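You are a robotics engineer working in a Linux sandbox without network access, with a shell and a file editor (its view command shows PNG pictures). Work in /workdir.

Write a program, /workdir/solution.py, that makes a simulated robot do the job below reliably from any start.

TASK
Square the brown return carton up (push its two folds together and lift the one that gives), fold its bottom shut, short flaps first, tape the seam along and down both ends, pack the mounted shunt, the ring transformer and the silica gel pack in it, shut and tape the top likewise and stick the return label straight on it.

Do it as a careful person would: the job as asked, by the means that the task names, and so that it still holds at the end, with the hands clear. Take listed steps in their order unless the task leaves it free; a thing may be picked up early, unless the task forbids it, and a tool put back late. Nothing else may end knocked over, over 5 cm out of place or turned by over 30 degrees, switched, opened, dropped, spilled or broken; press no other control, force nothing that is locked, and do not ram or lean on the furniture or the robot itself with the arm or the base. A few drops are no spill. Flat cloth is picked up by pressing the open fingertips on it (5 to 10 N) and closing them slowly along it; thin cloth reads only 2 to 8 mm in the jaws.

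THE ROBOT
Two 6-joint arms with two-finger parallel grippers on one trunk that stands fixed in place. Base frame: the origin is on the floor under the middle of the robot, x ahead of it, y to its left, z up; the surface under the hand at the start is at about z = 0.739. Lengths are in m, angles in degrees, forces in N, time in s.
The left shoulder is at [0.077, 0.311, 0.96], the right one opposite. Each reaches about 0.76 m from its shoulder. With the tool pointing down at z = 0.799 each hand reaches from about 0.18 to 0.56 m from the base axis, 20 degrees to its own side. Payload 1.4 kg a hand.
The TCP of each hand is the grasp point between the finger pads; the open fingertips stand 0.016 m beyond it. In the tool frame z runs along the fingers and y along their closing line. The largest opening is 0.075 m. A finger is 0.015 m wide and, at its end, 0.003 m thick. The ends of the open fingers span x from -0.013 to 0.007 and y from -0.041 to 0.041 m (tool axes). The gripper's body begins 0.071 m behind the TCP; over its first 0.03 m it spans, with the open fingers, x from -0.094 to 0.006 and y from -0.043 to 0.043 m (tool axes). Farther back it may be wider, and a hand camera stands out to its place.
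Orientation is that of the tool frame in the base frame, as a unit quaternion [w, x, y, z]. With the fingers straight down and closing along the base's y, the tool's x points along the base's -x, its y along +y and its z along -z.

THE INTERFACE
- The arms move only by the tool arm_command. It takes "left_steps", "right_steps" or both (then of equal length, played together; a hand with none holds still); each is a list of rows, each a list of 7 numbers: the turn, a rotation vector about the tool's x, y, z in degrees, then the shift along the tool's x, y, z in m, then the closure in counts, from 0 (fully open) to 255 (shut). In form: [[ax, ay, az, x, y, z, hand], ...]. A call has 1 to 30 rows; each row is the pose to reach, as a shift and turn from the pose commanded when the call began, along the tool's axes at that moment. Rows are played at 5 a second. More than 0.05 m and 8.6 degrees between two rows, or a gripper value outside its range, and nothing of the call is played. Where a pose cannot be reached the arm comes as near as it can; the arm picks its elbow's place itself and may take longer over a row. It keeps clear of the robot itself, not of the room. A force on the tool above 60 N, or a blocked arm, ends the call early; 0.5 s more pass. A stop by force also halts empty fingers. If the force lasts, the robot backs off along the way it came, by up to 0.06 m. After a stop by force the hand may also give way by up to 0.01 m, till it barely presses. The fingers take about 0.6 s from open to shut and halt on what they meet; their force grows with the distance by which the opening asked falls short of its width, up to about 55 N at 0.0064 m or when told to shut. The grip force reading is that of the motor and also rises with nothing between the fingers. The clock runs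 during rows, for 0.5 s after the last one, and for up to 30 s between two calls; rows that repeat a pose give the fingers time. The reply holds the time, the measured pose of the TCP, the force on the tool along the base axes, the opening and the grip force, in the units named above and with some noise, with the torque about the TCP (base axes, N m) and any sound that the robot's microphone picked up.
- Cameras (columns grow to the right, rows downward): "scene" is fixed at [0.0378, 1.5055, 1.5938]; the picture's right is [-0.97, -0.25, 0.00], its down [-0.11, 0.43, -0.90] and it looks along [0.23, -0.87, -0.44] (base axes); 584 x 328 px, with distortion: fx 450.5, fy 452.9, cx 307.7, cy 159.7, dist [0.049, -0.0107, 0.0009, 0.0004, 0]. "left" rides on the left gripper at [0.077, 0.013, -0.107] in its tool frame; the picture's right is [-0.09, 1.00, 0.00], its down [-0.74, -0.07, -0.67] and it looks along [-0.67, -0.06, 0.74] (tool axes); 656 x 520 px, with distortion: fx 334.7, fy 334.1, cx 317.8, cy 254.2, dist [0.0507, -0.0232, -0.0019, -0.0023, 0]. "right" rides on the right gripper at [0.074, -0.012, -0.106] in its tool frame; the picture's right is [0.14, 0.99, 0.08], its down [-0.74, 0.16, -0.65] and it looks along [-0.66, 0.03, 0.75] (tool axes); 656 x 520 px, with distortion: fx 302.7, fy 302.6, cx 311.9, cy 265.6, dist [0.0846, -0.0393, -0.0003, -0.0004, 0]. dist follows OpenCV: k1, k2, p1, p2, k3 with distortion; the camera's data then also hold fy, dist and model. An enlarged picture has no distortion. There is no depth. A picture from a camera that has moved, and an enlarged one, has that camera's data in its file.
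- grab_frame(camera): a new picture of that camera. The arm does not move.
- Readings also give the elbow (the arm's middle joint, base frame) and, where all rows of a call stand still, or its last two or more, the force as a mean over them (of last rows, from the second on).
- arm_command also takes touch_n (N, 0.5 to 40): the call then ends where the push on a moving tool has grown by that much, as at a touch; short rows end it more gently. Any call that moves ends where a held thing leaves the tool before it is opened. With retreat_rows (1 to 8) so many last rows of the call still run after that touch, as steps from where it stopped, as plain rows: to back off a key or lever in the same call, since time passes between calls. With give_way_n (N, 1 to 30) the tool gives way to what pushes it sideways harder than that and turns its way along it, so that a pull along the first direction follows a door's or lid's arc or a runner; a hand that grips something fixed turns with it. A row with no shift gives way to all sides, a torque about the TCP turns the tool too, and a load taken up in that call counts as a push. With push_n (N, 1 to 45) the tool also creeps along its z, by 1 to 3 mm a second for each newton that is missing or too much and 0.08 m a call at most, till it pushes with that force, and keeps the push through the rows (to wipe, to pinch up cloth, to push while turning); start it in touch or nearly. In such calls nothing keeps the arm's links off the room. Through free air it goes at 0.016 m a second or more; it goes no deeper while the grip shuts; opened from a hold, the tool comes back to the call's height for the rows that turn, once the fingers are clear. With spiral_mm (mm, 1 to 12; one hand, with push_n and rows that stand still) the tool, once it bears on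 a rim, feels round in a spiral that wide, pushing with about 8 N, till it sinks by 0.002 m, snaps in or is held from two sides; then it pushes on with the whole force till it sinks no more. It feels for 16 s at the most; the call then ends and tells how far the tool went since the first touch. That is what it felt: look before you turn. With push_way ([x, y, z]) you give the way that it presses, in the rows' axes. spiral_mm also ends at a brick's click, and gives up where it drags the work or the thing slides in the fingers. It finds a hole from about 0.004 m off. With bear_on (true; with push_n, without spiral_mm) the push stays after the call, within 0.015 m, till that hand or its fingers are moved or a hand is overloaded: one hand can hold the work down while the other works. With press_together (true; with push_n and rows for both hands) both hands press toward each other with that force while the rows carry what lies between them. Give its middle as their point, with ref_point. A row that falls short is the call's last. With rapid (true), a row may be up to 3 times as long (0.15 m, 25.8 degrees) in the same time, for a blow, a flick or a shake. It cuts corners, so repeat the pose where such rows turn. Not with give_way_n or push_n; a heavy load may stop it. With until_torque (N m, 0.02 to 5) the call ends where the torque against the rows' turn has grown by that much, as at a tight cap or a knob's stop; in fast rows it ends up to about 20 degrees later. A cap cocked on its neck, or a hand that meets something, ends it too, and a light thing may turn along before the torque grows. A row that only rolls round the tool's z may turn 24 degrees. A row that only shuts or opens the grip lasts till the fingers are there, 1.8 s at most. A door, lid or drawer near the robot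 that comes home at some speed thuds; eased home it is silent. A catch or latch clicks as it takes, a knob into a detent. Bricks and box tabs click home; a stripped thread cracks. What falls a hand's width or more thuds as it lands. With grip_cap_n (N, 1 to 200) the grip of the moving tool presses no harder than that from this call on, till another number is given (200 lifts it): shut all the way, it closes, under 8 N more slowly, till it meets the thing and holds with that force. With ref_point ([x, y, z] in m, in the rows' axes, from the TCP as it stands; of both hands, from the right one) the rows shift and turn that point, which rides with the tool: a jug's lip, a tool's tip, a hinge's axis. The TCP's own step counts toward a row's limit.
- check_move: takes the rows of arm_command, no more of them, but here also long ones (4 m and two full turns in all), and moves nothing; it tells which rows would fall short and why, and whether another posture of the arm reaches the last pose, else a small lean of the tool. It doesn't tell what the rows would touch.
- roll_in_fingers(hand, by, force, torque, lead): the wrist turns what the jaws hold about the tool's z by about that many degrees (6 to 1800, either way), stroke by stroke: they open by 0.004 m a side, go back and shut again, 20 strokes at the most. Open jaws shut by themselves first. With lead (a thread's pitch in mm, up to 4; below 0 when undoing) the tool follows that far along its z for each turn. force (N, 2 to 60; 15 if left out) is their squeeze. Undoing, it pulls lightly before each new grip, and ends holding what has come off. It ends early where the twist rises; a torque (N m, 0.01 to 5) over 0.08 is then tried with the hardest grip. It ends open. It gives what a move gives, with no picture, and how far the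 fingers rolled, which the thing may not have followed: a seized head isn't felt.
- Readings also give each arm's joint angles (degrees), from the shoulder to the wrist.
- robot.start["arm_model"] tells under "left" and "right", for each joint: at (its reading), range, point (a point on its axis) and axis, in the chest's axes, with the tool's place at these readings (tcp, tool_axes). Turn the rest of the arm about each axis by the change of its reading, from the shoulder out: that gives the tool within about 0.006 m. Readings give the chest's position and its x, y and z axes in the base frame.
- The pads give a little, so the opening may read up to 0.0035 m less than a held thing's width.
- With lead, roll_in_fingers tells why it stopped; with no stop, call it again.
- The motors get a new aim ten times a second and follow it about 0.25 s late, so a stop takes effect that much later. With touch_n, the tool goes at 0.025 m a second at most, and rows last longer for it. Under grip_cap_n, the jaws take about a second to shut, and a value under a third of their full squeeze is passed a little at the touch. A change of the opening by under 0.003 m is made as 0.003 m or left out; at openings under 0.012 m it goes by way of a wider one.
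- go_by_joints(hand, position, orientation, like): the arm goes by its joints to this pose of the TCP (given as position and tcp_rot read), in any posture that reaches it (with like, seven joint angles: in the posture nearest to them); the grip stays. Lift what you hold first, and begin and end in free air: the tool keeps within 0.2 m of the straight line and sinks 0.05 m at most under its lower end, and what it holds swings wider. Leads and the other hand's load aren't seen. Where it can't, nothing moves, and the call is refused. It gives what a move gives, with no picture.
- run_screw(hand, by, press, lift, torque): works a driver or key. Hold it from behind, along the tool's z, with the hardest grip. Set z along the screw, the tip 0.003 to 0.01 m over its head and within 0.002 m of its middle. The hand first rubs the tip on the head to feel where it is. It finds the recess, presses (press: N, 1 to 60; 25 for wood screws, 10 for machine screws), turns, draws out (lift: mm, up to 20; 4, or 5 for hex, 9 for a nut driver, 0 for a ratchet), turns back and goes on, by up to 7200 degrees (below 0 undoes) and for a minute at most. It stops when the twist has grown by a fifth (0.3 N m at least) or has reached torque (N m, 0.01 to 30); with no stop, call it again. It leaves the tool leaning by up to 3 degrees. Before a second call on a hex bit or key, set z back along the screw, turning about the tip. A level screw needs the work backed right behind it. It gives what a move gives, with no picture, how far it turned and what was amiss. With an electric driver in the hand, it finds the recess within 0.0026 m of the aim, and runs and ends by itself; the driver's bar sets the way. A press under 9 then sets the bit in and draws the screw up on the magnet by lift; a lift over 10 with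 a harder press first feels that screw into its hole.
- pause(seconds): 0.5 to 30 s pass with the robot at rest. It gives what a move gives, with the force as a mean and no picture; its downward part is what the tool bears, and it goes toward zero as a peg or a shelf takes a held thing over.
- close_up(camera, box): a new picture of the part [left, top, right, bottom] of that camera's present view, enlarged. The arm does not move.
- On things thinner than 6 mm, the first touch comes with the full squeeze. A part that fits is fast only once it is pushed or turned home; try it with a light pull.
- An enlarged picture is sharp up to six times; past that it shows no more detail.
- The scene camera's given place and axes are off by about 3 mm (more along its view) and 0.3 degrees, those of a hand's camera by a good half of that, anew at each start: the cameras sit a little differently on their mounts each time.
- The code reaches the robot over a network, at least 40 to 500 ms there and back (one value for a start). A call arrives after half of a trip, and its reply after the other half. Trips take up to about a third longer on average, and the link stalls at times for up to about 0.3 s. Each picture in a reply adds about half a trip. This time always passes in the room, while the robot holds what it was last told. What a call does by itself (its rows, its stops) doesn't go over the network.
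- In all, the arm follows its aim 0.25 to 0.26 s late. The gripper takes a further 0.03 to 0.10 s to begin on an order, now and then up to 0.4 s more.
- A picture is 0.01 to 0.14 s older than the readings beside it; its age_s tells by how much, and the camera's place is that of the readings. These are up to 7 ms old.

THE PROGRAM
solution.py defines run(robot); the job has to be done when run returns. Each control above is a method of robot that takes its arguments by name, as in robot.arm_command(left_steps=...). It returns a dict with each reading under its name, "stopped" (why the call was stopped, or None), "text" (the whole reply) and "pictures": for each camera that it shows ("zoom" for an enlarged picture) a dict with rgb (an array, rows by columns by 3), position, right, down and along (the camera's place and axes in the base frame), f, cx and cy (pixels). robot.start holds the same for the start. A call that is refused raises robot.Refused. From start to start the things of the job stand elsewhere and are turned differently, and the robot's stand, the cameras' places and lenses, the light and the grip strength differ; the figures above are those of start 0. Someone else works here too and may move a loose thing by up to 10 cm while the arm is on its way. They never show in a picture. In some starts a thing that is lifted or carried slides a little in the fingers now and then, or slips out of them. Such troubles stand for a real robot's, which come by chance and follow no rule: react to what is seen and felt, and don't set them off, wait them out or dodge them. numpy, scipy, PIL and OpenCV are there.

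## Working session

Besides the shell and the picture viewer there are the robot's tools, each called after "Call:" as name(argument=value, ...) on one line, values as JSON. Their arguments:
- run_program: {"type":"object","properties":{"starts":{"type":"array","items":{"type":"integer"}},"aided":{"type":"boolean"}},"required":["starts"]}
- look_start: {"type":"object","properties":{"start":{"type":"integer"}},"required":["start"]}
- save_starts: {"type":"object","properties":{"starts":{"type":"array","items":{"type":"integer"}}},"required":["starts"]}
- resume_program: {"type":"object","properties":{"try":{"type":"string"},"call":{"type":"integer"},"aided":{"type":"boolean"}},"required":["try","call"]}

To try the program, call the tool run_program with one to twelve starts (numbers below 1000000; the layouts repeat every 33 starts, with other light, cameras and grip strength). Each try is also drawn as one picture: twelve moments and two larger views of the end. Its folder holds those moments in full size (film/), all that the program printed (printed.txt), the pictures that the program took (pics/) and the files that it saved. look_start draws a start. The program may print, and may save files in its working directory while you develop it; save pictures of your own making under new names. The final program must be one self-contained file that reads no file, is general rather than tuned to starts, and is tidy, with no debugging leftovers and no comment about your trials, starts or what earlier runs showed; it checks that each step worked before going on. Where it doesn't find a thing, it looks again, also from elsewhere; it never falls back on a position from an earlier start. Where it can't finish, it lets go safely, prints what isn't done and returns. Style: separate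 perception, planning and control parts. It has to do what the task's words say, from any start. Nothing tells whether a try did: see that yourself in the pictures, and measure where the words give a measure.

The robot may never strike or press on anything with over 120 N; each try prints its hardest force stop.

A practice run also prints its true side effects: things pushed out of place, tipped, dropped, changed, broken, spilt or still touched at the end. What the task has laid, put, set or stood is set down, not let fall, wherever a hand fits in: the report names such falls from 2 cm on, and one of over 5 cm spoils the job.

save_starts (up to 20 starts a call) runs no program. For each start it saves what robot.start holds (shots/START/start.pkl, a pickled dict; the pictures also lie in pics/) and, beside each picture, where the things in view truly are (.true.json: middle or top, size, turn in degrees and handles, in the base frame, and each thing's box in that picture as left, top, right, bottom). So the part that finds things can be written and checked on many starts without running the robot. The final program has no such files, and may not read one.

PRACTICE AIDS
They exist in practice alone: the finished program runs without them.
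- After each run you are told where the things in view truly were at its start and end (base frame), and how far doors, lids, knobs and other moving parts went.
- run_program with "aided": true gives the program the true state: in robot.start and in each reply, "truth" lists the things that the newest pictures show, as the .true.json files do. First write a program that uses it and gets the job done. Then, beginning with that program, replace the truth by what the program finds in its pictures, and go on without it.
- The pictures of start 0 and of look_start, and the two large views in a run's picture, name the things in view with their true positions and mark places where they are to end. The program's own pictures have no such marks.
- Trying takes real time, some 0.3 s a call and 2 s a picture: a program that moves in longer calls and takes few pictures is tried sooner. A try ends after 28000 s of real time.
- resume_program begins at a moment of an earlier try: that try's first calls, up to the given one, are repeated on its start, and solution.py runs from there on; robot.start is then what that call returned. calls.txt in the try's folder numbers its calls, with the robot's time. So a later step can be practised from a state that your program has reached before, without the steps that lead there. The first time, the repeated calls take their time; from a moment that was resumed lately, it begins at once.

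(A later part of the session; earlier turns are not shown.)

Call:
run_program(starts=[330,331,332,333,334,335,336,337,338,339,340,341])

```text
start 330: the program ran to its end; ended at 2479 s after 997 calls; force stops 0; side effects: none; picture: runs/101_start330/film.png
truly, at the start (base frame, m): brown return carton middle [0.42, -0.001, 0.74], turned -33.0 degrees; mounted shunt middle [0.651, 0.199, 0.755], turned 91.0 degrees; brown return carton inside top [0.393, -0.042, 0.817], turned -33.0 degrees; ring transformer middle [0.551, 0.141, 0.758], turned -12.0 degrees; silica gel pack middle [0.438, 0.328, 0.753], turned 167.0 degrees; return label middle [0.482, -0.637, 0.814], turned -76.0 degrees; brown return carton left bottom flap middle [0.341, -0.057, 0.747], turned to 0.0 degrees (shut 90.0, open 0.0); brown return carton front bottom flap middle [0.368, -0.079, 0.74], turned to 0.0 degrees (shut 90.0, open 0.0); brown return carton left wall middle [0.391, 0.018, 0.747], turned to 2.0 degrees (shut 90.0, open 0.0); brown return carton back bottom flap middle [0.493, -0.162, 0.75], turned to 0.0 degrees (shut 90.0, open 0.0); brown return carton left top flap middle [0.44, 0.093, 0.747], turned to 0.0 degrees (shut 90.0, open 0.0); brown return carton back wall middle [0.545, -0.083, 0.75], turned to 178.0 degrees (shut 90.0, open 0.0); brown return carton front top flap middle [0.472, 0.077, 0.74], turned to 0.0 degrees (shut 90.0, open 0.0); brown return carton back top flap middle [0.597, -0.005, 0.75], turned to 0.0 degrees (shut 90.0, open 0.0); red tape gun middle [0.46, -0.397, 0.768], turned -5.0 degrees; brown return carton right top flap middle [0.624, -0.028, 0.743], turned to -0.0 degrees (shut 90.0, open 0.0)
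truly, at the end (base frame, m): brown return carton middle [0.424, -0.11, 0.796], turned 152.0 degrees; return label middle [0.44, -0.064, 0.854], turned 61.0 degrees; red tape gun middle [0.456, -0.395, 0.768], turned -4.0 degrees; brown return carton front top flap middle [0.442, -0.076, 0.852], turned to 90.3 degrees (shut 90.0, open 0.0); label feeder middle [0.508, -0.631, 0.776], turned -76.0 degrees; brown return carton left top flap middle [0.521, -0.076, 0.846], turned to 92.7 degrees (shut 90.0, open 0.0); brown return carton right top flap middle [0.392, -0.004, 0.844], turned to 96.5 degrees (shut 90.0, open 0.0); brown return carton right wall middle [0.358, 0.012, 0.796], turned to 87.4 degrees (shut 90.0, open 0.0)
truly, parts that move: brown return carton left bottom flap turns from 90 (shut) to 0 (open) degrees: 0 at the start, 0 to 150.1 on the way, 89.7 at the end; brown return carton front bottom flap turns from 90 (shut) to 0 (open) degrees: 0 at the start, -2.8 to 90.3 on the way, 90 at the end; brown return carton left wall turns from 90 (shut) to 0 (open) degrees: 2 at the start, 2 to 135 on the way, 87.4 at the end; brown return carton back bottom flap turns from 90 (shut) to 0 (open) degrees: 0 at the start, -4.1 to 90.4 on the way, 90 at the end; brown return carton left top flap turns from 90 (shut) to 0 (open) degrees: 0 at the start, -2.9 to 152.9 on the way, 92.7 at the end; brown return carton back wall turns from 90 (shut) to 0 (open) degrees: 178 at the start, 45 to 178 on the way, 92.6 at the end; brown return carton front top flap turns from 90 (shut) to 0 (open) degrees: 0 at the start, -7 to 90.4 on the way, 90.3 at the end; brown return carton back top flap turns from 90 (shut) to 0 (open) degrees: 0 at the start, -7.1 to 90.5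 on the way, 90.4 at the end
Trouble while trying to tape the top: the tape does not cover the seam.
The carton is packed, taped and labelled.

start 331: the program ran to its end; ended at 1929 s after 837 calls; force stops 0; side effects: none; picture: runs/101_start331/film.png
truly, at the start (base frame, m): brown return carton middle [0.495, 0.048, 0.751], turned -122.0 degrees; mounted shunt middle [0.495, 0.327, 0.765], turned -120.0 degrees; brown return carton inside top [0.453, 0.074, 0.827], turned -122.0 degrees; ring transformer middle [0.4, 0.363, 0.766], turned 31.0 degrees; silica gel pack middle [0.637, 0.355, 0.762], turned -104.0 degrees; return label middle [0.45, -0.472, 0.824], turned -136.0 degrees; brown return carton back bottom flap middle [0.336, -0.03, 0.76], turned to 0.0 degrees (shut 90.0, open 0.0); brown return carton right bottom flap middle [0.321, -0.062, 0.753], turned to -0.0 degrees (shut 90.0, open 0.0); brown return carton back wall middle [0.416, -0.079, 0.76], turned to 178.0 degrees (shut 90.0, open 0.0); brown return carton front bottom flap middle [0.415, 0.098, 0.751], turned to 0.0 degrees (shut 90.0, open 0.0); brown return carton left bottom flap middle [0.437, 0.125, 0.757], turned to 0.0 degrees (shut 90.0, open 0.0); brown return carton back top flap middle [0.496, -0.129, 0.76], turned to 0.0 degrees (shut 90.0, open 0.0); brown return carton left wall middle [0.513, 0.078, 0.757], turned to 2.0 degrees (shut 90.0, open 0.0); brown return carton front top flap middle [0.575, -0.001, 0.751], turned to 0.0 degrees (shut 90.0, open 0.0); brown return carton left top flap middle [0.59, 0.031, 0.757], turned to 0.0 degrees (shut 90.0, open 0.0); red tape gun middle [0.493, -0.31, 0.778], turned 38.0 degrees
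truly, at the end (base frame, m): brown return carton middle [0.424, -0.116, 0.806], turned 151.0 degrees; return label middle [0.443, -0.07, 0.864], turned -120.0 degrees; label feeder middle [0.468, -0.491, 0.786], turned -136.0 degrees; red tape gun middle [0.493, -0.289, 0.778], turned 38.0 degrees; brown return carton front top flap middle [0.443, -0.083, 0.862], turned to 90.4 degrees (shut 90.0, open 0.0); brown return carton left top flap middle [0.523, -0.084, 0.855], turned to 95.0 degrees (shut 90.0, open 0.0); brown return carton right top flap middle [0.394, -0.01, 0.855], turned to 95.2 degrees (shut 90.0, open 0.0); brown return carton front bottom flap middle [0.443, -0.083, 0.751], turned to 90.0 degrees (shut 90.0, open 0.0); brown return carton right wall middle [0.36, 0.006, 0.806], turned to 87.4 degrees (shut 90.0, open 0.0)
truly, parts that move: brown return carton back bottom flap turns from 90 (shut) to 0 (open) degrees: 0 at the start, -5.8 to 90.4 on the way, 90 at the end; brown return carton right bottom flap turns from 90 (shut) to 0 (open) degrees: -0 at the start, -0.6 to 154.5 on the way, 89.7 at the end; brown return carton back wall turns from 90 (shut) to 0 (open) degrees: 178 at the start, 45 to 178 on the way, 92.6 at the end; brown return carton front bottom flap turns from 90 (shut) to 0 (open) degrees: 0 at the start, -2.6 to 90.5 on the way, 90 at the end; brown return carton left bottom flap turns from 90 (shut) to 0 (open) degrees: 0 at the start, 0 to 161.9 on the way, 89.7 at the end; brown return carton back top flap turns from 90 (shut) to 0 (open) degrees: 0 at the start, -6.3 to 90.5 on the way, 90.4 at the end; brown return carton left wall turns from 90 (shut) to 0 (open) degrees: 2 at the start, 2 to 135 on the way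, 87.4 at the end; brown return carton front top flap turns from 90 (shut) to 0 (open) degrees: 0 at the start, -7.2 to 90.5 on the way, 90.4 at the end
The carton is packed, taped and labelled.

start 332: the program ran to its end; ended at 2365 s after 946 calls; force stops 0; side effects: none; picture: runs/101_start332/film.png
truly, at the start (base frame, m): brown return carton middle [0.445, 0.045, 0.744], turned -73.0 degrees; mounted shunt middle [0.462, 0.315, 0.758], turned 64.0 degrees; brown return carton inside top [0.397, 0.031, 0.82], turned -73.0 degrees; ring transformer middle [0.349, 0.304, 0.759], turned 77.0 degrees; silica gel pack middle [0.564, 0.262, 0.755], turned -129.0 degrees; return label middle [0.652, -0.476, 0.817], turned -81.0 degrees; brown return carton left bottom flap middle [0.349, 0.053, 0.75], turned to 0.0 degrees (shut 90.0, open 0.0); brown return carton left wall middle [0.435, 0.078, 0.75], turned to 2.0 degrees (shut 90.0, open 0.0); brown return carton back bottom flap middle [0.398, -0.126, 0.753], turned to 0.0 degrees (shut 90.0, open 0.0); brown return carton front bottom flap middle [0.355, 0.018, 0.744], turned to 0.0 degrees (shut 90.0, open 0.0); brown return carton left top flap middle [0.521, 0.104, 0.75], turned to 0.0 degrees (shut 90.0, open 0.0); brown return carton back wall middle [0.488, -0.099, 0.753], turned to 178.0 degrees (shut 90.0, open 0.0); brown return carton front top flap middle [0.535, 0.071, 0.744], turned to 0.0 degrees (shut 90.0, open 0.0); red tape gun middle [0.479, -0.32, 0.771], turned 48.0 degrees; brown return carton back top flap middle [0.578, -0.072, 0.753], turned to 0.0 degrees (shut 90.0, open 0.0)
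truly, at the end (base frame, m): brown return carton middle [0.418, -0.093, 0.799], turned 148.0 degrees; return label middle [0.442, -0.058, 0.857], turned 58.0 degrees; red tape gun middle [0.481, -0.32, 0.771], turned 49.0 degrees; brown return carton front top flap middle [0.438, -0.061, 0.855], turned to 90.3 degrees (shut 90.0, open 0.0); brown return carton right wall middle [0.361, 0.033, 0.799], turned to 87.5 degrees (shut 90.0, open 0.0); brown return carton right top flap middle [0.394, 0.014, 0.847], turned to 96.8 degrees (shut 90.0, open 0.0); brown return carton left top flap middle [0.518, -0.067, 0.849], turned to 92.7 degrees (shut 90.0, open 0.0)
truly, parts that move: brown return carton left bottom flap turns from 90 (shut) to 0 (open) degrees: 0 at the start, 0 to 160.6 on the way, 89.7 at the end; brown return carton left wall turns from 90 (shut) to 0 (open) degrees: 2 at the start, 2 to 135 on the way, 87.5 at the end; brown return carton back bottom flap turns from 90 (shut) to 0 (open) degrees: 0 at the start, -5.5 to 90.4 on the way, 90 at the end; brown return carton front bottom flap turns from 90 (shut) to 0 (open) degrees: 0 at the start, -2.7 to 90.5 on the way, 90 at the end; brown return carton left top flap turns from 90 (shut) to 0 (open) degrees: 0 at the start, -2.7 to 152.8 on the way, 92.7 at the end; brown return carton back wall turns from 90 (shut) to 0 (open) degrees: 178 at the start, 45 to 178 on the way, 92.5 at the end; brown return carton front top flap turns from 90 (shut) to 0 (open) degrees: 0 at the start, -7.1 to 90.4 on the way, 90.3 at the end; brown return carton back top flap turns from 90 (shut) to 0 (open) degrees: 0 at the start, -5.8 to 90.5 on the way, 90.4 at the end
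Trouble while trying to pack the silica gel pack: a move was stopped: stopped in row 7 (left hand): the held thing left the tool; the commanded pose is now the measured one.
The carton is packed, taped and labelled.

start 333: the program ran to its end; ended at 2339 s after 960 calls; force stops 0; side effects: none; picture: runs/101_start333/film.png
truly, at the start (base frame, m): brown return carton middle [0.505, 0.269, 0.744], turned -86.0 degrees; mounted shunt middle [0.402, 0.466, 0.758], turned 83.0 degrees; brown return carton inside top [0.456, 0.266, 0.82], turned -86.0 degrees; ring transformer middle [0.269, 0.488, 0.761], turned 110.0 degrees; silica gel pack middle [0.557, 0.468, 0.756], turned 89.0 degrees; return label middle [0.609, -0.329, 0.817], turned -83.0 degrees; brown return carton left bottom flap middle [0.413, 0.298, 0.75], turned to 0.0 degrees (shut 90.0, open 0.0); brown return carton right bottom flap middle [0.427, 0.079, 0.746], turned to -0.0 degrees (shut 90.0, open 0.0); brown return carton back bottom flap middle [0.421, 0.114, 0.753], turned to 0.0 degrees (shut 90.0, open 0.0); brown return carton front bottom flap middle [0.412, 0.263, 0.744], turned to 0.0 degrees (shut 90.0, open 0.0); brown return carton left wall middle [0.503, 0.304, 0.75], turned to 2.0 degrees (shut 90.0, open 0.0); brown return carton back wall middle [0.515, 0.12, 0.753], turned to 178.0 degrees (shut 90.0, open 0.0); brown return carton left top flap middle [0.593, 0.31, 0.75], turned to 0.0 degrees (shut 90.0, open 0.0); red tape gun middle [0.495, -0.192, 0.771], turned 34.0 degrees; brown return carton front top flap middle [0.599, 0.275, 0.744], turned to 0.0 degrees (shut 90.0, open 0.0); brown return carton back top flap middle [0.609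, 0.125, 0.753], turned to 0.0 degrees (shut 90.0, open 0.0)
truly, at the end (base frame, m): brown return carton middle [0.499, 0.033, 0.799], turned -28.0 degrees; return label middle [0.609, -0.329, 0.817], turned -83.0 degrees; label feeder middle [0.635, -0.326, 0.779], turned -83.0 degrees; red tape gun middle [0.425, -0.331, 0.806], turned -160.0 degrees; brown return carton right top flap middle [0.53, -0.071, 0.852], turned to 88.4 degrees (shut 90.0, open 0.0); brown return carton right wall middle [0.564, -0.088, 0.799], turned to 88.3 degrees (shut 90.0, open 0.0); brown return carton back top flap middle [0.445, -0.078, 0.879], turned to 51.8 degrees (shut 90.0, open 0.0); brown return carton back wall middle [0.431, -0.105, 0.799], turned to 91.7 degrees (shut 90.0, open 0.0); brown return carton front top flap middle [0.485, 0.007, 0.878], turned to 52.0 degrees (shut 90.0, open 0.0); brown return carton left top flap middle [0.4, 0.0, 0.846], turned to 97.4 degrees (shut 90.0, open 0.0); brown return carton front bottom flap middle [0.481, -0.001, 0.744], turned to 90.0 degrees (shut 90.0, open 0.0); brown return carton left wall middle [0.366, 0.017, 0.799], turned to 88.3 degrees (shut 90.0, open 0.0)
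truly, parts that move: brown return carton left bottom flap turns from 90 (shut) to 0 (open) degrees: 0 at the start, 0 to 161.9 on the way, 89.7 at the end; brown return carton right bottom flap turns from 90 (shut) to 0 (open) degrees: -0 at the start, -0.8 to 153.6 on the way, 89.7 at the end; brown return carton back bottom flap turns from 90 (shut) to 0 (open) degrees: 0 at the start, -4.6 to 90.4 on the way, 90 at the end; brown return carton front bottom flap turns from 90 (shut) to 0 (open) degrees: 0 at the start, -2.7 to 90.5 on the way, 90 at the end; brown return carton left wall turns from 90 (shut) to 0 (open) degrees: 2 at the start, 2 to 135 on the way, 88.3 at the end; brown return carton back wall turns from 90 (shut) to 0 (open) degrees: 178 at the start, 45 to 178 on the way, 91.7 at the end; brown return carton left top flap turns from 90 (shut) to 0 (open) degrees: 0 at the start, -3.7 to 163.7 on the way, 97.4 at the end; brown return carton front top flap turns from 90 (shut) to 0 (open) degrees: 0 at the start, -6.4 to 90.3 on the way, 52 at the end
Trouble while trying to tape the top: a move was stopped: stopped in row 8 (right hand): the held thing left the tool; the commanded pose is now the measured one.
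Trouble while trying to tape the top: the tape gun was not found.
Trouble while trying to tape the top: the tape gun was not found.
Trouble while trying to tape the top: the tape gun was not found.
Trouble while trying to tape the top: the tape gun was not found.
Trouble while trying to tape the top: the tape gun was not found.
Trouble while trying to tape the top: the tape gun was not found.
Trouble while trying to tape the top: the tape gun was not found.
Trouble while trying to tape the top: the tape gun was not found.
Trouble while trying to tape the top: the tape gun was not found.
Not done: tape the top, stick the label on, put the tape gun back.

start 334: the program ran to its end; ended at 2060 s after 855 calls; force stops 0; side effects: none; picture: runs/101_start334/film.png
truly, at the start (base frame, m): brown return carton middle [0.449, 0.084, 0.747], turned -79.0 degrees; mounted shunt middle [0.529, 0.278, 0.76], turned 79.0 degrees; brown return carton inside top [0.4, 0.074, 0.823], turned -79.0 degrees; ring transformer middle [0.458, 0.356, 0.762], turned 175.0 degrees; silica gel pack middle [0.72, 0.2, 0.759], turned 60.0 degrees; return label middle [0.582, -0.502, 0.82], turned -98.0 degrees; brown return carton left bottom flap middle [0.354, 0.101, 0.753], turned to 0.0 degrees (shut 90.0, open 0.0); brown return carton left wall middle [0.442, 0.118, 0.753], turned to 2.0 degrees (shut 90.0, open 0.0); brown return carton back bottom flap middle [0.386, -0.082, 0.756], turned to 0.0 degrees (shut 90.0, open 0.0); brown return carton front bottom flap middle [0.357, 0.065, 0.747], turned to 0.0 degrees (shut 90.0, open 0.0); brown return carton left top flap middle [0.53, 0.136, 0.753], turned to 0.0 degrees (shut 90.0, open 0.0);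 brown return carton back wall middle [0.478, -0.063, 0.756], turned to 178.0 degrees (shut 90.0, open 0.0); brown return carton front top flap middle [0.541, 0.103, 0.747], turned to 0.0 degrees (shut 90.0, open 0.0); red tape gun middle [0.418, -0.29, 0.774], turned 10.0 degrees; brown return carton back top flap middle [0.57, -0.044, 0.756], turned to 0.0 degrees (shut 90.0, open 0.0)
truly, at the end (base frame, m): brown return carton middle [0.451, -0.123, 0.802], turned 154.0 degrees; return label middle [0.472, -0.077, 0.86], turned -117.0 degrees; red tape gun middle [0.421, -0.293, 0.774], turned 10.0 degrees; brown return carton front top flap middle [0.468, -0.089, 0.858], turned to 90.3 degrees (shut 90.0, open 0.0); brown return carton right top flap middle [0.417, -0.019, 0.85], turned to 96.3 degrees (shut 90.0, open 0.0); label feeder middle [0.608, -0.506, 0.782], turned -98.0 degrees; brown return carton left top flap middle [0.548, -0.087, 0.851], turned to 94.4 degrees (shut 90.0, open 0.0)
truly, parts that move: brown return carton left bottom flap turns from 90 (shut) to 0 (open) degrees: 0 at the start, -0.1 to 159.9 on the way, 89.7 at the end; brown return carton left wall turns from 90 (shut) to 0 (open) degrees: 2 at the start, 2 to 135 on the way, 87.4 at the end; brown return carton back bottom flap turns from 90 (shut) to 0 (open) degrees: 0 at the start, -3.7 to 90.5 on the way, 90 at the end; brown return carton front bottom flap turns from 90 (shut) to 0 (open) degrees: 0 at the start, -3.1 to 90.4 on the way, 90 at the end; brown return carton left top flap turns from 90 (shut) to 0 (open) degrees: 0 at the start, -3.6 to 157.8 on the way, 94.4 at the end; brown return carton back wall turns from 90 (shut) to 0 (open) degrees: 178 at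 the start, 45 to 178 on the way, 92.6 at the end; brown return carton front top flap turns from 90 (shut) to 0 (open) degrees: 0 at the start, -8 to 90.4 on the way, 90.3 at the end; brown return carton back top flap turns from 90 (shut) to 0 (open) degrees: 0 at the start, -6 to 90.5 on the way, 90.4 at the end
The carton is packed, taped and labelled.

start 335: the program ran to its end; ended at 2115 s after 971 calls; force stops 0; side effects: none; picture: runs/101_start335/film.png
truly, at the start (base frame, m): brown return carton middle [0.467, 0.126, 0.744], turned -68.0 degrees; mounted shunt middle [0.417, 0.38, 0.757], turned 33.0 degrees; brown return carton inside top [0.421, 0.107, 0.82], turned -68.0 degrees; ring transformer middle [0.569, 0.372, 0.76], turned -101.0 degrees; silica gel pack middle [0.759, 0.108, 0.755], turned 42.0 degrees; return label middle [0.629, -0.458, 0.817], turned -85.0 degrees; brown return carton back bottom flap middle [0.435, -0.048, 0.753], turned to 0.0 degrees (shut 90.0, open 0.0); brown return carton front bottom flap middle [0.38, 0.091, 0.744], turned to 0.0 degrees (shut 90.0, open 0.0); brown return carton right bottom flap middle [0.451, -0.08, 0.746], turned to -0.0 degrees (shut 90.0, open 0.0); brown return carton left bottom flap middle [0.37, 0.125, 0.75], turned to 0.0 degrees (shut 90.0, open 0.0); brown return carton back wall middle [0.522, -0.014, 0.753], turned to 178.0 degrees (shut 90.0, open 0.0); brown return carton left wall middle [0.454, 0.158, 0.75], turned to 2.0 degrees (shut 90.0, open 0.0); brown return carton back top flap middle [0.609, 0.021, 0.753], turned to 0.0 degrees (shut 90.0, open 0.0); brown return carton front top flap middle [0.554, 0.16, 0.744], turned to 0.0 degrees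 (shut 90.0, open 0.0); brown return carton left top flap middle [0.538, 0.191, 0.75], turned to 0.0 degrees (shut 90.0, open 0.0)
truly, at the end (base frame, m): brown return carton middle [0.526, 0.024, 0.799], turned -29.0 degrees; return label middle [0.478, -0.069, 0.858], turned -121.0 degrees; brown return carton back wall middle [0.456, -0.113, 0.799], turned to 92.1 degrees (shut 90.0, open 0.0); brown return carton back top flap middle [0.475, -0.079, 0.855], turned to 90.2 degrees (shut 90.0, open 0.0); brown return carton left top flap middle [0.427, -0.008, 0.851], turned to 89.9 degrees (shut 90.0, open 0.0); brown return carton right top flap middle [0.555, -0.081, 0.851], turned to 89.9 degrees (shut 90.0, open 0.0)
truly, parts that move: brown return carton back bottom flap turns from 90 (shut) to 0 (open) degrees: 0 at the start, -3.3 to 90.5 on the way, 90 at the end; brown return carton front bottom flap turns from 90 (shut) to 0 (open) degrees: 0 at the start, -5 to 90.5 on the way, 90 at the end; brown return carton right bottom flap turns from 90 (shut) to 0 (open) degrees: -0 at the start, -0.4 to 163.5 on the way, 89.7 at the end; brown return carton left bottom flap turns from 90 (shut) to 0 (open) degrees: 0 at the start, 0 to 164.4 on the way, 89.7 at the end; brown return carton back wall turns from 90 (shut) to 0 (open) degrees: 178 at the start, 45 to 178 on the way, 92.1 at the end; brown return carton left wall turns from 90 (shut) to 0 (open) degrees: 2 at the start, 2 to 135 on the way, 87.9 at the end; brown return carton back top flap turns from 90 (shut) to 0 (open) degrees: 0 at the start, -7.1 to 90.3 on the way, 90.2 at the end; brown return carton front top flap turns from 90 (shut) to 0 (open) degrees: 0 at the start, -7.1 to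 90.3 on the way, 90 at the end
Trouble while trying to fold the short bottom flaps: the short flaps do not stay folded.
The carton is packed, taped and labelled.

start 336: the program ran to its end; ended at 2130 s after 1014 calls; force stops 0; side effects: none; picture: runs/101_start336/film.png
truly, at the start (base frame, m): brown return carton middle [0.529, 0.043, 0.746], turned -118.0 degrees; mounted shunt middle [0.541, 0.314, 0.758], turned -90.0 degrees; brown return carton inside top [0.485, 0.066, 0.823], turned -118.0 degrees; ring transformer middle [0.761, 0.179, 0.761], turned -79.0 degrees; silica gel pack middle [0.443, 0.252, 0.758], turned 95.0 degrees; return label middle [0.401, -0.562, 0.819], turned -84.0 degrees; brown return carton back bottom flap middle [0.375, -0.046, 0.755], turned to 0.0 degrees (shut 90.0, open 0.0); brown return carton right bottom flap middle [0.362, -0.079, 0.748], turned to -0.0 degrees (shut 90.0, open 0.0); brown return carton back wall middle [0.458, -0.09, 0.755], turned to 178.0 degrees (shut 90.0, open 0.0); brown return carton front bottom flap middle [0.446, 0.087, 0.746], turned to 0.0 degrees (shut 90.0, open 0.0); brown return carton left bottom flap middle [0.465, 0.116, 0.752], turned to 0.0 degrees (shut 90.0, open 0.0); brown return carton back top flap middle [0.541, -0.133, 0.755], turned to 0.0 degrees (shut 90.0, open 0.0); brown return carton left wall middle [0.545, 0.074, 0.752], turned to 2.0 degrees (shut 90.0, open 0.0); brown return carton front top flap middle [0.611, -0.001, 0.746], turned to 0.0 degrees (shut 90.0, open 0.0); brown return carton left top flap middle [0.624, 0.032, 0.752], turned to 0.0 degrees (shut 90.0, open 0.0); red tape gun middle [0.495, -0.338, 0.773],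 turned -24.0 degrees
truly, at the end (base frame, m): brown return carton middle [0.418, -0.101, 0.802], turned 150.0 degrees; return label middle [0.447, -0.065, 0.859], turned 59.0 degrees; label feeder middle [0.427, -0.56, 0.782], turned -84.0 degrees; red tape gun middle [0.503, -0.343, 0.773], turned -24.0 degrees; brown return carton front top flap middle [0.437, -0.068, 0.857], turned to 90.4 degrees (shut 90.0, open 0.0); brown return carton right top flap middle [0.391, 0.006, 0.849], turned to 95.6 degrees (shut 90.0, open 0.0); brown return carton right wall middle [0.357, 0.024, 0.801], turned to 87.4 degrees (shut 90.0, open 0.0); brown return carton left top flap middle [0.517, -0.071, 0.85], turned to 94.7 degrees (shut 90.0, open 0.0)
truly, parts that move: brown return carton back bottom flap turns from 90 (shut) to 0 (open) degrees: 0 at the start, -5.7 to 90.4 on the way, 90 at the end; brown return carton right bottom flap turns from 90 (shut) to 0 (open) degrees: -0 at the start, -0.4 to 156 on the way, 89.7 at the end; brown return carton back wall turns from 90 (shut) to 0 (open) degrees: 178 at the start, 45 to 178 on the way, 92.6 at the end; brown return carton front bottom flap turns from 90 (shut) to 0 (open) degrees: 0 at the start, -2.8 to 90.4 on the way, 90 at the end; brown return carton left bottom flap turns from 90 (shut) to 0 (open) degrees: 0 at the start, 0 to 152.5 on the way, 89.7 at the end; brown return carton back top flap turns from 90 (shut) to 0 (open) degrees: 0 at the start, -5.9 to 90.5 on the way, 90.4 at the end; brown return carton left wall turns from 90 (shut) to 0 (open) degrees: 2 at the start, 2 to 135 on the way, 87.4 at the end; brown return carton front top flap turns from 90 (shut) to 0 (open) degrees: 0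 at the start, -7.3 to 90.5 on the way, 90.4 at the end
Trouble while trying to square the carton up: a move was stopped: stopped in row 7 (right hand): the held thing left the tool; the commanded pose is now the measured one.
Trouble while trying to pack the silica gel pack: the silica gel pack is not in the hand.
The carton is packed, taped and labelled.

start 337: the program ran to its end; ended at 2041 s after 843 calls; force stops 0; side effects: none; picture: runs/101_start337/film.png
truly, at the start (base frame, m): brown return carton middle [0.359, 0.082, 0.746], turned -66.0 degrees; mounted shunt middle [0.357, 0.334, 0.761], turned 25.0 degrees; brown return carton inside top [0.313, 0.062, 0.823], turned -66.0 degrees; ring transformer middle [0.493, 0.416, 0.763], turned 19.0 degrees; silica gel pack middle [0.317, 0.413, 0.759], turned 34.0 degrees; return label middle [0.566, -0.429, 0.819], turned -83.0 degrees; brown return carton back bottom flap middle [0.334, -0.093, 0.755], turned to 0.0 degrees (shut 90.0, open 0.0); brown return carton front bottom flap middle [0.273, 0.044, 0.746], turned to 0.0 degrees (shut 90.0, open 0.0); brown return carton left bottom flap middle [0.262, 0.077, 0.753], turned to 0.0 degrees (shut 90.0, open 0.0); brown return carton back wall middle [0.42, -0.055, 0.755], turned to 178.0 degrees (shut 90.0, open 0.0); brown return carton left wall middle [0.344, 0.114, 0.753], turned to 2.0 degrees (shut 90.0, open 0.0); brown return carton left top flap middle [0.427, 0.151, 0.753], turned to 0.0 degrees (shut 90.0, open 0.0); brown return carton back top flap middle [0.505, -0.017, 0.755], turned to 0.0 degrees (shut 90.0, open 0.0); brown return carton front top flap middle [0.444, 0.12, 0.746], turned to 0.0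 degrees (shut 90.0, open 0.0); red tape gun middle [0.456, -0.259, 0.773], turned 57.0 degrees; leaflet middle [0.713, 0.185, 0.877], turned -85.0 degrees
truly, at the end (base frame, m): brown return carton middle [0.5, 0.111, 0.802], turned -25.0 degrees; mounted shunt middle [0.473, 0.089, 0.768], turned -27.0 degrees; return label middle [0.464, 0.014, 0.86], turned 65.0 degrees; red tape gun middle [0.457, -0.258, 0.773], turned 57.0 degrees; brown return carton left top flap middle [0.404, 0.071, 0.849], turned to 96.1 degrees (shut 90.0, open 0.0); brown return carton left wall middle [0.369, 0.086, 0.802], turned to 87.5 degrees (shut 90.0, open 0.0); label feeder middle [0.591, -0.426, 0.782], turned -83.0 degrees; brown return carton front top flap middle [0.484, 0.076, 0.857], turned to 90.4 degrees (shut 90.0, open 0.0); brown return carton back wall middle [0.442, -0.032, 0.802], turned to 92.5 degrees (shut 90.0, open 0.0)
truly, parts that move: brown return carton back bottom flap turns from 90 (shut) to 0 (open) degrees: 0 at the start, -4.6 to 90.4 on the way, 90 at the end; brown return carton front bottom flap turns from 90 (shut) to 0 (open) degrees: 0 at the start, -2.8 to 90.3 on the way, 90 at the end; brown return carton left bottom flap turns from 90 (shut) to 0 (open) degrees: 0 at the start, 0 to 151 on the way, 89.7 at the end; brown return carton back wall turns from 90 (shut) to 0 (open) degrees: 178 at the start, 45 to 178 on the way, 92.5 at the end; brown return carton left wall turns from 90 (shut) to 0 (open) degrees: 2 at the start, 2 to 135 on the way, 87.5 at the end; brown return carton left top flap turns from 90 (shut) to 0 (open) degrees: 0 at the start, -4.5 to 161.5 on the way, 96.1 at the end; brown return carton back top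 flap turns from 90 (shut) to 0 (open) degrees: 0 at the start, -6.7 to 90.4 on the way, 90.3 at the end; brown return carton front top flap turns from 90 (shut) to 0 (open) degrees: 0 at the start, -6.2 to 90.5 on the way, 90.4 at the end
The carton is packed, taped and labelled.

start 338: the program ran to its end; ended at 1928 s after 884 calls; force stops 0; side effects: none; picture: runs/101_start338/film.png
truly, at the start (base frame, m): brown return carton middle [0.34, 0.222, 0.748], turned -85.0 degrees; mounted shunt middle [0.295, 0.398, 0.762], turned 98.0 degrees; brown return carton inside top [0.29, 0.218, 0.825], turned -85.0 degrees; ring transformer middle [0.519, 0.259, 0.766], turned 90.0 degrees; silica gel pack middle [0.524, 0.377, 0.76], turned -118.0 degrees; return label middle [0.532, -0.313, 0.822], turned -53.0 degrees; brown return carton back bottom flap middle [0.258, 0.065, 0.757], turned to 0.0 degrees (shut 90.0, open 0.0); brown return carton left wall middle [0.337, 0.257, 0.755], turned to 2.0 degrees (shut 90.0, open 0.0); brown return carton back wall middle [0.352, 0.073, 0.757], turned to 178.0 degrees (shut 90.0, open 0.0); brown return carton left bottom flap middle [0.247, 0.25, 0.755], turned to 0.0 degrees (shut 90.0, open 0.0); brown return carton left top flap middle [0.427, 0.264, 0.755], turned to 0.0 degrees (shut 90.0, open 0.0); brown return carton front bottom flap middle [0.246, 0.215, 0.748], turned to 0.0 degrees (shut 90.0, open 0.0); brown return carton front top flap middle [0.433, 0.23, 0.748], turned to 0.0 degrees (shut 90.0, open 0.0); brown return carton back top flap middle [0.445, 0.08, 0.757], turned to 0.0 degrees (shut 90.0, open 0.0); red tape gun middle [0.575, -0.104, 0.775], turned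 26.0 degrees; leaflet middle [0.738, 0.273, 0.879], turned -77.0 degrees
truly, at the end (base frame, m): brown return carton middle [0.426, 0.042, 0.804], turned 150.0 degrees; return label middle [0.448, 0.085, 0.862], turned 59.0 degrees; brown return carton right top flap middle [0.399, 0.148, 0.852], turned to 95.0 degrees (shut 90.0, open 0.0); brown return carton right wall middle [0.366, 0.167, 0.804], turned to 87.5 degrees (shut 90.0, open 0.0); brown return carton back top flap middle [0.479, 0.145, 0.859], turned to 90.3 degrees (shut 90.0, open 0.0); brown return carton back wall middle [0.498, 0.177, 0.804], turned to 92.5 degrees (shut 90.0, open 0.0); brown return carton front top flap middle [0.445, 0.075, 0.859], turned to 90.3 degrees (shut 90.0, open 0.0); label feeder middle [0.553, -0.297, 0.784], turned -53.0 degrees; brown return carton left top flap middle [0.525, 0.071, 0.854], turned to 92.0 degrees (shut 90.0, open 0.0); brown return carton front bottom flap middle [0.445, 0.075, 0.748], turned to 90.0 degrees (shut 90.0, open 0.0)
truly, parts that move: brown return carton back bottom flap turns from 90 (shut) to 0 (open) degrees: 0 at the start, -5.4 to 90.4 on the way, 90 at the end; brown return carton left wall turns from 90 (shut) to 0 (open) degrees: 2 at the start, 2 to 135 on the way, 87.5 at the end; brown return carton back wall turns from 90 (shut) to 0 (open) degrees: 178 at the start, 45 to 178 on the way, 92.5 at the end; brown return carton left bottom flap turns from 90 (shut) to 0 (open) degrees: 0 at the start, 0 to 160.8 on the way, 89.7 at the end; brown return carton left top flap turns from 90 (shut) to 0 (open) degrees: 0 at the start, -4.8 to 151.8 on the way, 92 at the end; brown return carton front bottom flap turns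 from 90 (shut) to 0 (open) degrees: 0 at the start, -2.8 to 90.4 on the way, 90 at the end; brown return carton front top flap turns from 90 (shut) to 0 (open) degrees: 0 at the start, -7.9 to 90.4 on the way, 90.3 at the end; brown return carton back top flap turns from 90 (shut) to 0 (open) degrees: 0 at the start, -6 to 90.4 on the way, 90.3 at the end
The carton is packed, taped and labelled.

start 339: the program ran to its end; ended at 4754 s after 1853 calls; force stops 0; side effects: none; picture: runs/101_start339/film.png
truly, at the start (base frame, m): brown return carton middle [0.489, 0.125, 0.747], turned -80.0 degrees; mounted shunt middle [0.491, 0.417, 0.76], turned -88.0 degrees; brown return carton inside top [0.441, 0.117, 0.824], turned -80.0 degrees; ring transformer middle [0.707, 0.185, 0.764], turned -98.0 degrees; silica gel pack middle [0.705, 0.329, 0.761], turned 49.0 degrees; return label middle [0.583, -0.429, 0.821], turned -127.0 degrees; brown return carton back bottom flap middle [0.423, -0.038, 0.757], turned to 0.0 degrees (shut 90.0, open 0.0); brown return carton left bottom flap middle [0.395, 0.145, 0.754], turned to 0.0 degrees (shut 90.0, open 0.0); brown return carton right bottom flap middle [0.433, -0.072, 0.75], turned to -0.0 degrees (shut 90.0, open 0.0); brown return carton front bottom flap middle [0.397, 0.109, 0.747], turned to 0.0 degrees (shut 90.0, open 0.0); brown return carton left wall middle [0.483, 0.16, 0.754], turned to 2.0 degrees (shut 90.0, open 0.0); brown return carton back wall middle [0.515, -0.022, 0.757], turned to 178.0 degrees (shut 90.0, open 0.0); brown return carton left top flap middle [0.572, 0.175, 0.754], turned to 0.0 degrees (shut 90.0, open 0.0); brown return carton front top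 flap middle [0.582, 0.142, 0.747], turned to 0.0 degrees (shut 90.0, open 0.0); brown return carton back top flap middle [0.608, -0.006, 0.757], turned to 0.0 degrees (shut 90.0, open 0.0); red tape gun middle [0.594, -0.266, 0.775], turned -14.0 degrees
truly, at the end (base frame, m): brown return carton middle [0.398, -0.136, 0.877], turned -33.0 degrees; mounted shunt middle [0.491, 0.417, 0.76], turned -88.0 degrees; brown return carton inside top [0.44, -0.072, 0.927], turned -33.0 degrees; ring transformer middle [0.707, 0.185, 0.764], turned -98.0 degrees; silica gel pack middle [0.705, 0.329, 0.761], turned 49.0 degrees; return label middle [0.583, -0.429, 0.821], turned -127.0 degrees; brown return carton front bottom flap middle [0.398, -0.136, 0.971], turned to -0.2 degrees (shut 90.0, open 0.0); brown return carton left bottom flap middle [0.378, -0.033, 0.942], turned to 70.7 degrees (shut 90.0, open 0.0); brown return carton back bottom flap middle [0.485, -0.015, 0.971], turned to 7.6 degrees (shut 90.0, open 0.0); brown return carton right bottom flap middle [0.505, -0.113, 0.925], turned to 95.9 degrees (shut 90.0, open 0.0); brown return carton left wall middle [0.349, -0.012, 0.877], turned to 87.4 degrees (shut 90.0, open 0.0); brown return carton right wall middle [0.536, -0.135, 0.877], turned to 87.4 degrees (shut 90.0, open 0.0); brown return carton back wall middle [0.487, -0.011, 0.877], turned to 92.6 degrees (shut 90.0, open 0.0); brown return carton front top flap middle [0.398, -0.135, 0.783], turned to 0.6 degrees (shut 90.0, open 0.0); brown return carton left top flap middle [0.349, -0.012, 0.787], turned to 0.2 degrees (shut 90.0, open 0.0); brown return carton right top flap middle [0.536, -0.135, 0.787], turned to -0.2 degrees (shut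 90.0, open 0.0)
truly, parts that move: brown return carton back bottom flap turns from 90 (shut) to 0 (open) degrees: 0 at the start, -7.2 to 18.3 on the way, 7.6 at the end; brown return carton left bottom flap turns from 90 (shut) to 0 (open) degrees: 0 at the start, 0 to 124 on the way, 70.7 at the end; brown return carton right bottom flap turns from 90 (shut) to 0 (open) degrees: -0 at the start, -0.7 to 161.2 on the way, 95.9 at the end; brown return carton front bottom flap turns from 90 (shut) to 0 (open) degrees: 0 at the start, -4.2 to 0.2 on the way, -0.2 at the end; brown return carton left wall turns from 90 (shut) to 0 (open) degrees: 2 at the start, 2 to 135 on the way, 87.4 at the end; brown return carton back wall turns from 90 (shut) to 0 (open) degrees: 178 at the start, 45 to 178 on the way, 92.6 at the end; brown return carton left top flap turns from 90 (shut) to 0 (open) degrees: 0 at the start, 0 to 0.2 on the way, 0.2 at the end; brown return carton front top flap turns from 90 (shut) to 0 (open) degrees: 0 at the start, -2 to 11.4 on the way, 0.6 at the end
Trouble while trying to fold the long bottom flaps: the long flaps do not stay folded.
Trouble while trying to fold the long bottom flaps: the long flaps do not stay folded.
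Trouble while trying to fold the long bottom flaps: the long flaps do not stay folded.
Trouble while trying to fold the long bottom flaps: the long flaps do not stay folded.
Trouble while trying to fold the long bottom flaps: the long flaps do not stay folded.
Trouble while trying to fold the long bottom flaps: the long flaps do not stay folded.
Trouble while trying to fold the long bottom flaps: the long flaps do not stay folded.
Trouble while trying to fold the long bottom flaps: the long flaps do not stay folded.
Trouble while trying to fold the long bottom flaps: the long flaps do not stay folded.
Trouble while trying to fold the long bottom flaps: the long flaps do not stay folded.
Not done: fold the long bottom flaps, tape the bottom, turn the carton over, pack the mounted shunt, pack the ring transformer, pack the silica gel pack, fold the short top flaps, fold the long top flaps, tape the top, stick the label on, put the tape gun back.

start 340: the program ran to its end; ended at 1998 s after 921 calls; force stops 0; side effects: ret gel broken; picture: runs/101_start340/film.png
truly, at the start (base frame, m): brown return carton middle [0.438, 0.078, 0.741], turned -86.0 degrees; mounted shunt middle [0.48, 0.294, 0.755], turned 171.0 degrees; brown return carton inside top [0.389, 0.074, 0.818], turned -86.0 degrees; ring transformer middle [0.608, 0.338, 0.758], turned -124.0 degrees; silica gel pack middle [0.622, 0.187, 0.753], turned -145.0 degrees; return label middle [0.577, -0.429, 0.814], turned -86.0 degrees; brown return carton back bottom flap middle [0.354, -0.078, 0.75], turned to 0.0 degrees (shut 90.0, open 0.0); brown return carton back wall middle [0.448, -0.072, 0.75], turned to 178.0 degrees (shut 90.0, open 0.0); brown return carton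 left bottom flap middle [0.346, 0.107, 0.747], turned to 0.0 degrees (shut 90.0, open 0.0); brown return carton front bottom flap middle [0.344, 0.071, 0.741], turned to 0.0 degrees (shut 90.0, open 0.0); brown return carton left wall middle [0.436, 0.113, 0.747], turned to 2.0 degrees (shut 90.0, open 0.0); red tape gun middle [0.46, -0.297, 0.768], turned 27.0 degrees; brown return carton back top flap middle [0.542, -0.066, 0.75], turned to 0.0 degrees (shut 90.0, open 0.0); brown return carton left top flap middle [0.526, 0.119, 0.747], turned to 0.0 degrees (shut 90.0, open 0.0); brown return carton front top flap middle [0.532, 0.084, 0.741], turned to 0.0 degrees (shut 90.0, open 0.0)
truly, at the end (base frame, m): brown return carton middle [0.499, 0.033, 0.796], turned -28.0 degrees; return label middle [0.453, -0.057, 0.854], turned -118.0 degrees; red tape gun middle [0.462, -0.296, 0.768], turned 27.0 degrees; brown return carton back wall middle [0.434, -0.106, 0.797], turned to 92.5 degrees (shut 90.0, open 0.0); brown return carton back top flap middle [0.451, -0.072, 0.852], turned to 90.3 degrees (shut 90.0, open 0.0); label feeder middle [0.604, -0.427, 0.777], turned -87.0 degrees; brown return carton left top flap middle [0.402, -0.001, 0.844], turned to 95.8 degrees (shut 90.0, open 0.0); brown return carton right top flap middle [0.531, -0.072, 0.847], turned to 91.9 degrees (shut 90.0, open 0.0); brown return carton left wall middle [0.367, 0.015, 0.796], turned to 87.5 degrees (shut 90.0, open 0.0)
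truly, parts that move: brown return carton back bottom flap turns from 90 (shut) to 0 (open) degrees: 0 at the start, -10.4 to 90.4 on the way, 90 at the end; brown return carton back wall turns from 90 (shut) to 0 (open) degrees: 178 at the start, 45 to 178 on the way, 92.5 at the end; brown return carton left bottom flap turns from 90 (shut) to 0 (open) degrees: 0 at the start, 0 to 160.8 on the way, 89.7 at the end; brown return carton front bottom flap turns from 90 (shut) to 0 (open) degrees: 0 at the start, -2.6 to 90.4 on the way, 90 at the end; brown return carton left wall turns from 90 (shut) to 0 (open) degrees: 2 at the start, 2 to 135 on the way, 87.5 at the end; brown return carton back top flap turns from 90 (shut) to 0 (open) degrees: 0 at the start, -7.3 to 90.4 on the way, 90.3 at the end; brown return carton left top flap turns from 90 (shut) to 0 (open) degrees: 0 at the start, -4.6 to 161.8 on the way, 95.8 at the end; brown return carton front top flap turns from 90 (shut) to 0 (open) degrees: 0 at the start, -6.1 to 90.5 on the way, 90.3 at the end
The carton is packed, taped and labelled.

start 341: the program ran to its end; ended at 2503 s after 995 calls; force stops 0; side effects: none; picture: runs/101_start341/film.png
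truly, at the start (base frame, m): mounted shunt middle [0.533, 0.412, 0.755], turned -20.0 degrees; brown return carton inside top [0.483, 0.147, 0.819], turned -158.0 degrees; ring transformer middle [0.372, 0.331, 0.759], turned -128.0 degrees; silica gel pack middle [0.638, 0.33, 0.755], turned -95.0 degrees; return label middle [0.421, -0.411, 0.816], turned -123.0 degrees; brown return carton right wall middle [0.331, 0.03, 0.745], turned to 2.0 degrees (shut 90.0, open 0.0); brown return carton right top flap middle [0.365, -0.053, 0.745], turned to -0.0 degrees (shut 90.0, open 0.0); brown return carton back wall middle [0.364, 0.044, 0.752], turned to 178.0 degrees (shut 90.0, open 0.0); brown return carton back top flap middle [0.399, -0.043, 0.752], turned to 0.0 degrees (shut 90.0, open 0.0); brown return carton back bottom flap middle [0.328, 0.13, 0.752], turned to 0.0 degrees (shut 90.0, open 0.0); brown return carton right bottom flap middle [0.297, 0.113, 0.745], turned to -0.0 degrees (shut 90.0, open 0.0); brown return carton front bottom flap middle [0.466, 0.188, 0.743], turned to 0.0 degrees (shut 90.0, open 0.0); brown return carton left bottom flap middle [0.5, 0.197, 0.749], turned to 0.0 degrees (shut 90.0, open 0.0); red tape gun middle [0.42, -0.24, 0.77], turned -21.0 degrees; brown return carton left wall middle [0.535, 0.114, 0.749], turned to 2.0 degrees (shut 90.0, open 0.0); brown return carton front top flap middle [0.538, 0.014, 0.743], turned to 0.0 degrees (shut 90.0, open 0.0)
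truly, at the end (base frame, m): brown return carton middle [0.413, -0.108, 0.798], turned 153.0 degrees; return label middle [0.431, -0.061, 0.856], turned -118.0 degrees; label feeder middle [0.443, -0.425, 0.778], turned -123.0 degrees; red tape gun middle [0.419, -0.221, 0.77], turned -39.0 degrees; brown return carton front top flap middle [0.43, -0.074, 0.854], turned to 90.3 degrees (shut 90.0, open 0.0); brown return carton left top flap middle [0.51, -0.073, 0.848], turned to 93.5 degrees (shut 90.0, open 0.0); brown return carton right top flap middle [0.38, -0.003, 0.845], turned to 97.2 degrees (shut 90.0, open 0.0); brown return carton right wall middle [0.345, 0.013, 0.798], turned to 87.5 degrees (shut 90.0, open 0.0); brown return carton front bottom flap middle [0.43, -0.074, 0.743], turned to 90.0 degrees (shut 90.0, open 0.0)
truly, parts that move: brown return carton right wall turns from 90 (shut) to 0 (open) degrees: 2 at the start, 2 to 135 on the way, 87.5 at the end; brown return carton right top flap turns from 90 (shut) to 0 (open) degrees: -0 at the start, -0.1 to 163 on the way, 97.2 at the end; brown return carton back wall turns from 90 (shut) to 0 (open) degrees: 178 at the start, 45 to 178 on the way, 92.5 at the end; brown return carton back top flap turns from 90 (shut) to 0 (open) degrees: 0 at the start, -6.5 to 90.5 on the way, 90.1 at the end; brown return carton back bottom flap turns from 90 (shut) to 0 (open) degrees: 0 at the start, -5.8 to 90.4 on the way, 90 at the end; brown return carton right bottom flap turns from 90 (shut) to 0 (open) degrees: -0 at the start, -0.6 to 159 on the way, 89.7 at the end; brown return carton front bottom flap turns from 90 (shut) to 0 (open) degrees: 0 at the start, -2.7 to 90.5 on the way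, 90 at the end; brown return carton left bottom flap turns from 90 (shut) to 0 (open) degrees: 0 at the start, 0 to 161.3 on the way, 89.7 at the end
Trouble while trying to tape the bottom: the tape does not cover the seam.
Trouble while trying to tape the bottom: the tape gun has slid in the fingers.
The carton is packed, taped and labelled.
```

```bash
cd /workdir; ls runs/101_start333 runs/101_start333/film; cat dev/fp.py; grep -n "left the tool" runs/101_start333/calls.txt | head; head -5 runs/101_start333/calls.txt
```

```text
runs/101_start333:
calls.txt
film
film.png
pics
printed.txt
solution.py

runs/101_start333/film:
00_0s.png
01_58s.png
02_111s.png
03_223s.png
04_348s.png
05_549s.png
06_797s.png
07_992s.png
08_1230s.png
09_1598s.png
10_1976s.png
11_2339s.png
# fp.py start [cols scale call...]: for final-build runs. Without calls: list let_go pauses and the picture calls before; else montage
import sys,glob,os,json,numpy as np,cv2
def pics(n):
    d=sorted(glob.glob('/workdir/runs/*_start%s'%n))[-1]; C=[l.split() for l in open(d+'/calls.txt') if l[0].isdigit()]
    P=[p for p in sorted(glob.glob(d+'/pics/*.png'),key=lambda p:int(os.path.basename(p).split('_')[0])) if int(os.path.basename(p).split('_')[0])>0]
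    G=[int(c[0]) for c in C if c[3]=='grab_frame']; return C,dict(zip(G[::-1],P[::-1]))
def upright(f):
    im=cv2.imread(f); j=json.load(open(f[:-4]+'.json')); return im[::-1,::-1].copy() if j['down'][2]>0 else im
def mont(ims,cols,s):
    ims=[cv2.resize(i,(int(656*s),int(520*s)),interpolation=cv2.INTER_AREA) for i in ims]; ims+=[ims[0]*0]*(-len(ims)%cols)
    cv2.imwrite('/workdir/dev/m.png',np.vstack([np.hstack(ims[k:k+cols]) for k in range(0,len(ims),cols)]))
if __name__=='__main__':
    n=sys.argv[1]; C,P=pics(n)
    if len(sys.argv)==2:
        for a,b in zip(C,C[1:]):
            if b[3]=='pause' and float(b[1])-float(a[1])<3.9: k=int(b[0]); print(n,'let_go',k,b[1],[g for g in sorted(P) if k-25<g<k+25])
    else:
        ims=[]
        for a in sys.argv[4:]:
            if ':' in a: n,a=a.split(':'); C,P=pics(n)
            ims.append(cv2.putText(upright(P[int(a)]),'%s:%s'%(n,a),(5,30),0,1,(0,255,255),2))
        mont(ims,int(sys.argv[2]),float(sys.argv[3]))
1 0.9 s go_by_joints
2 2.7 s arm_command
3 3.7 s go_by_joints
4 5.5 s arm_command
5 10.0 s arm_command
```

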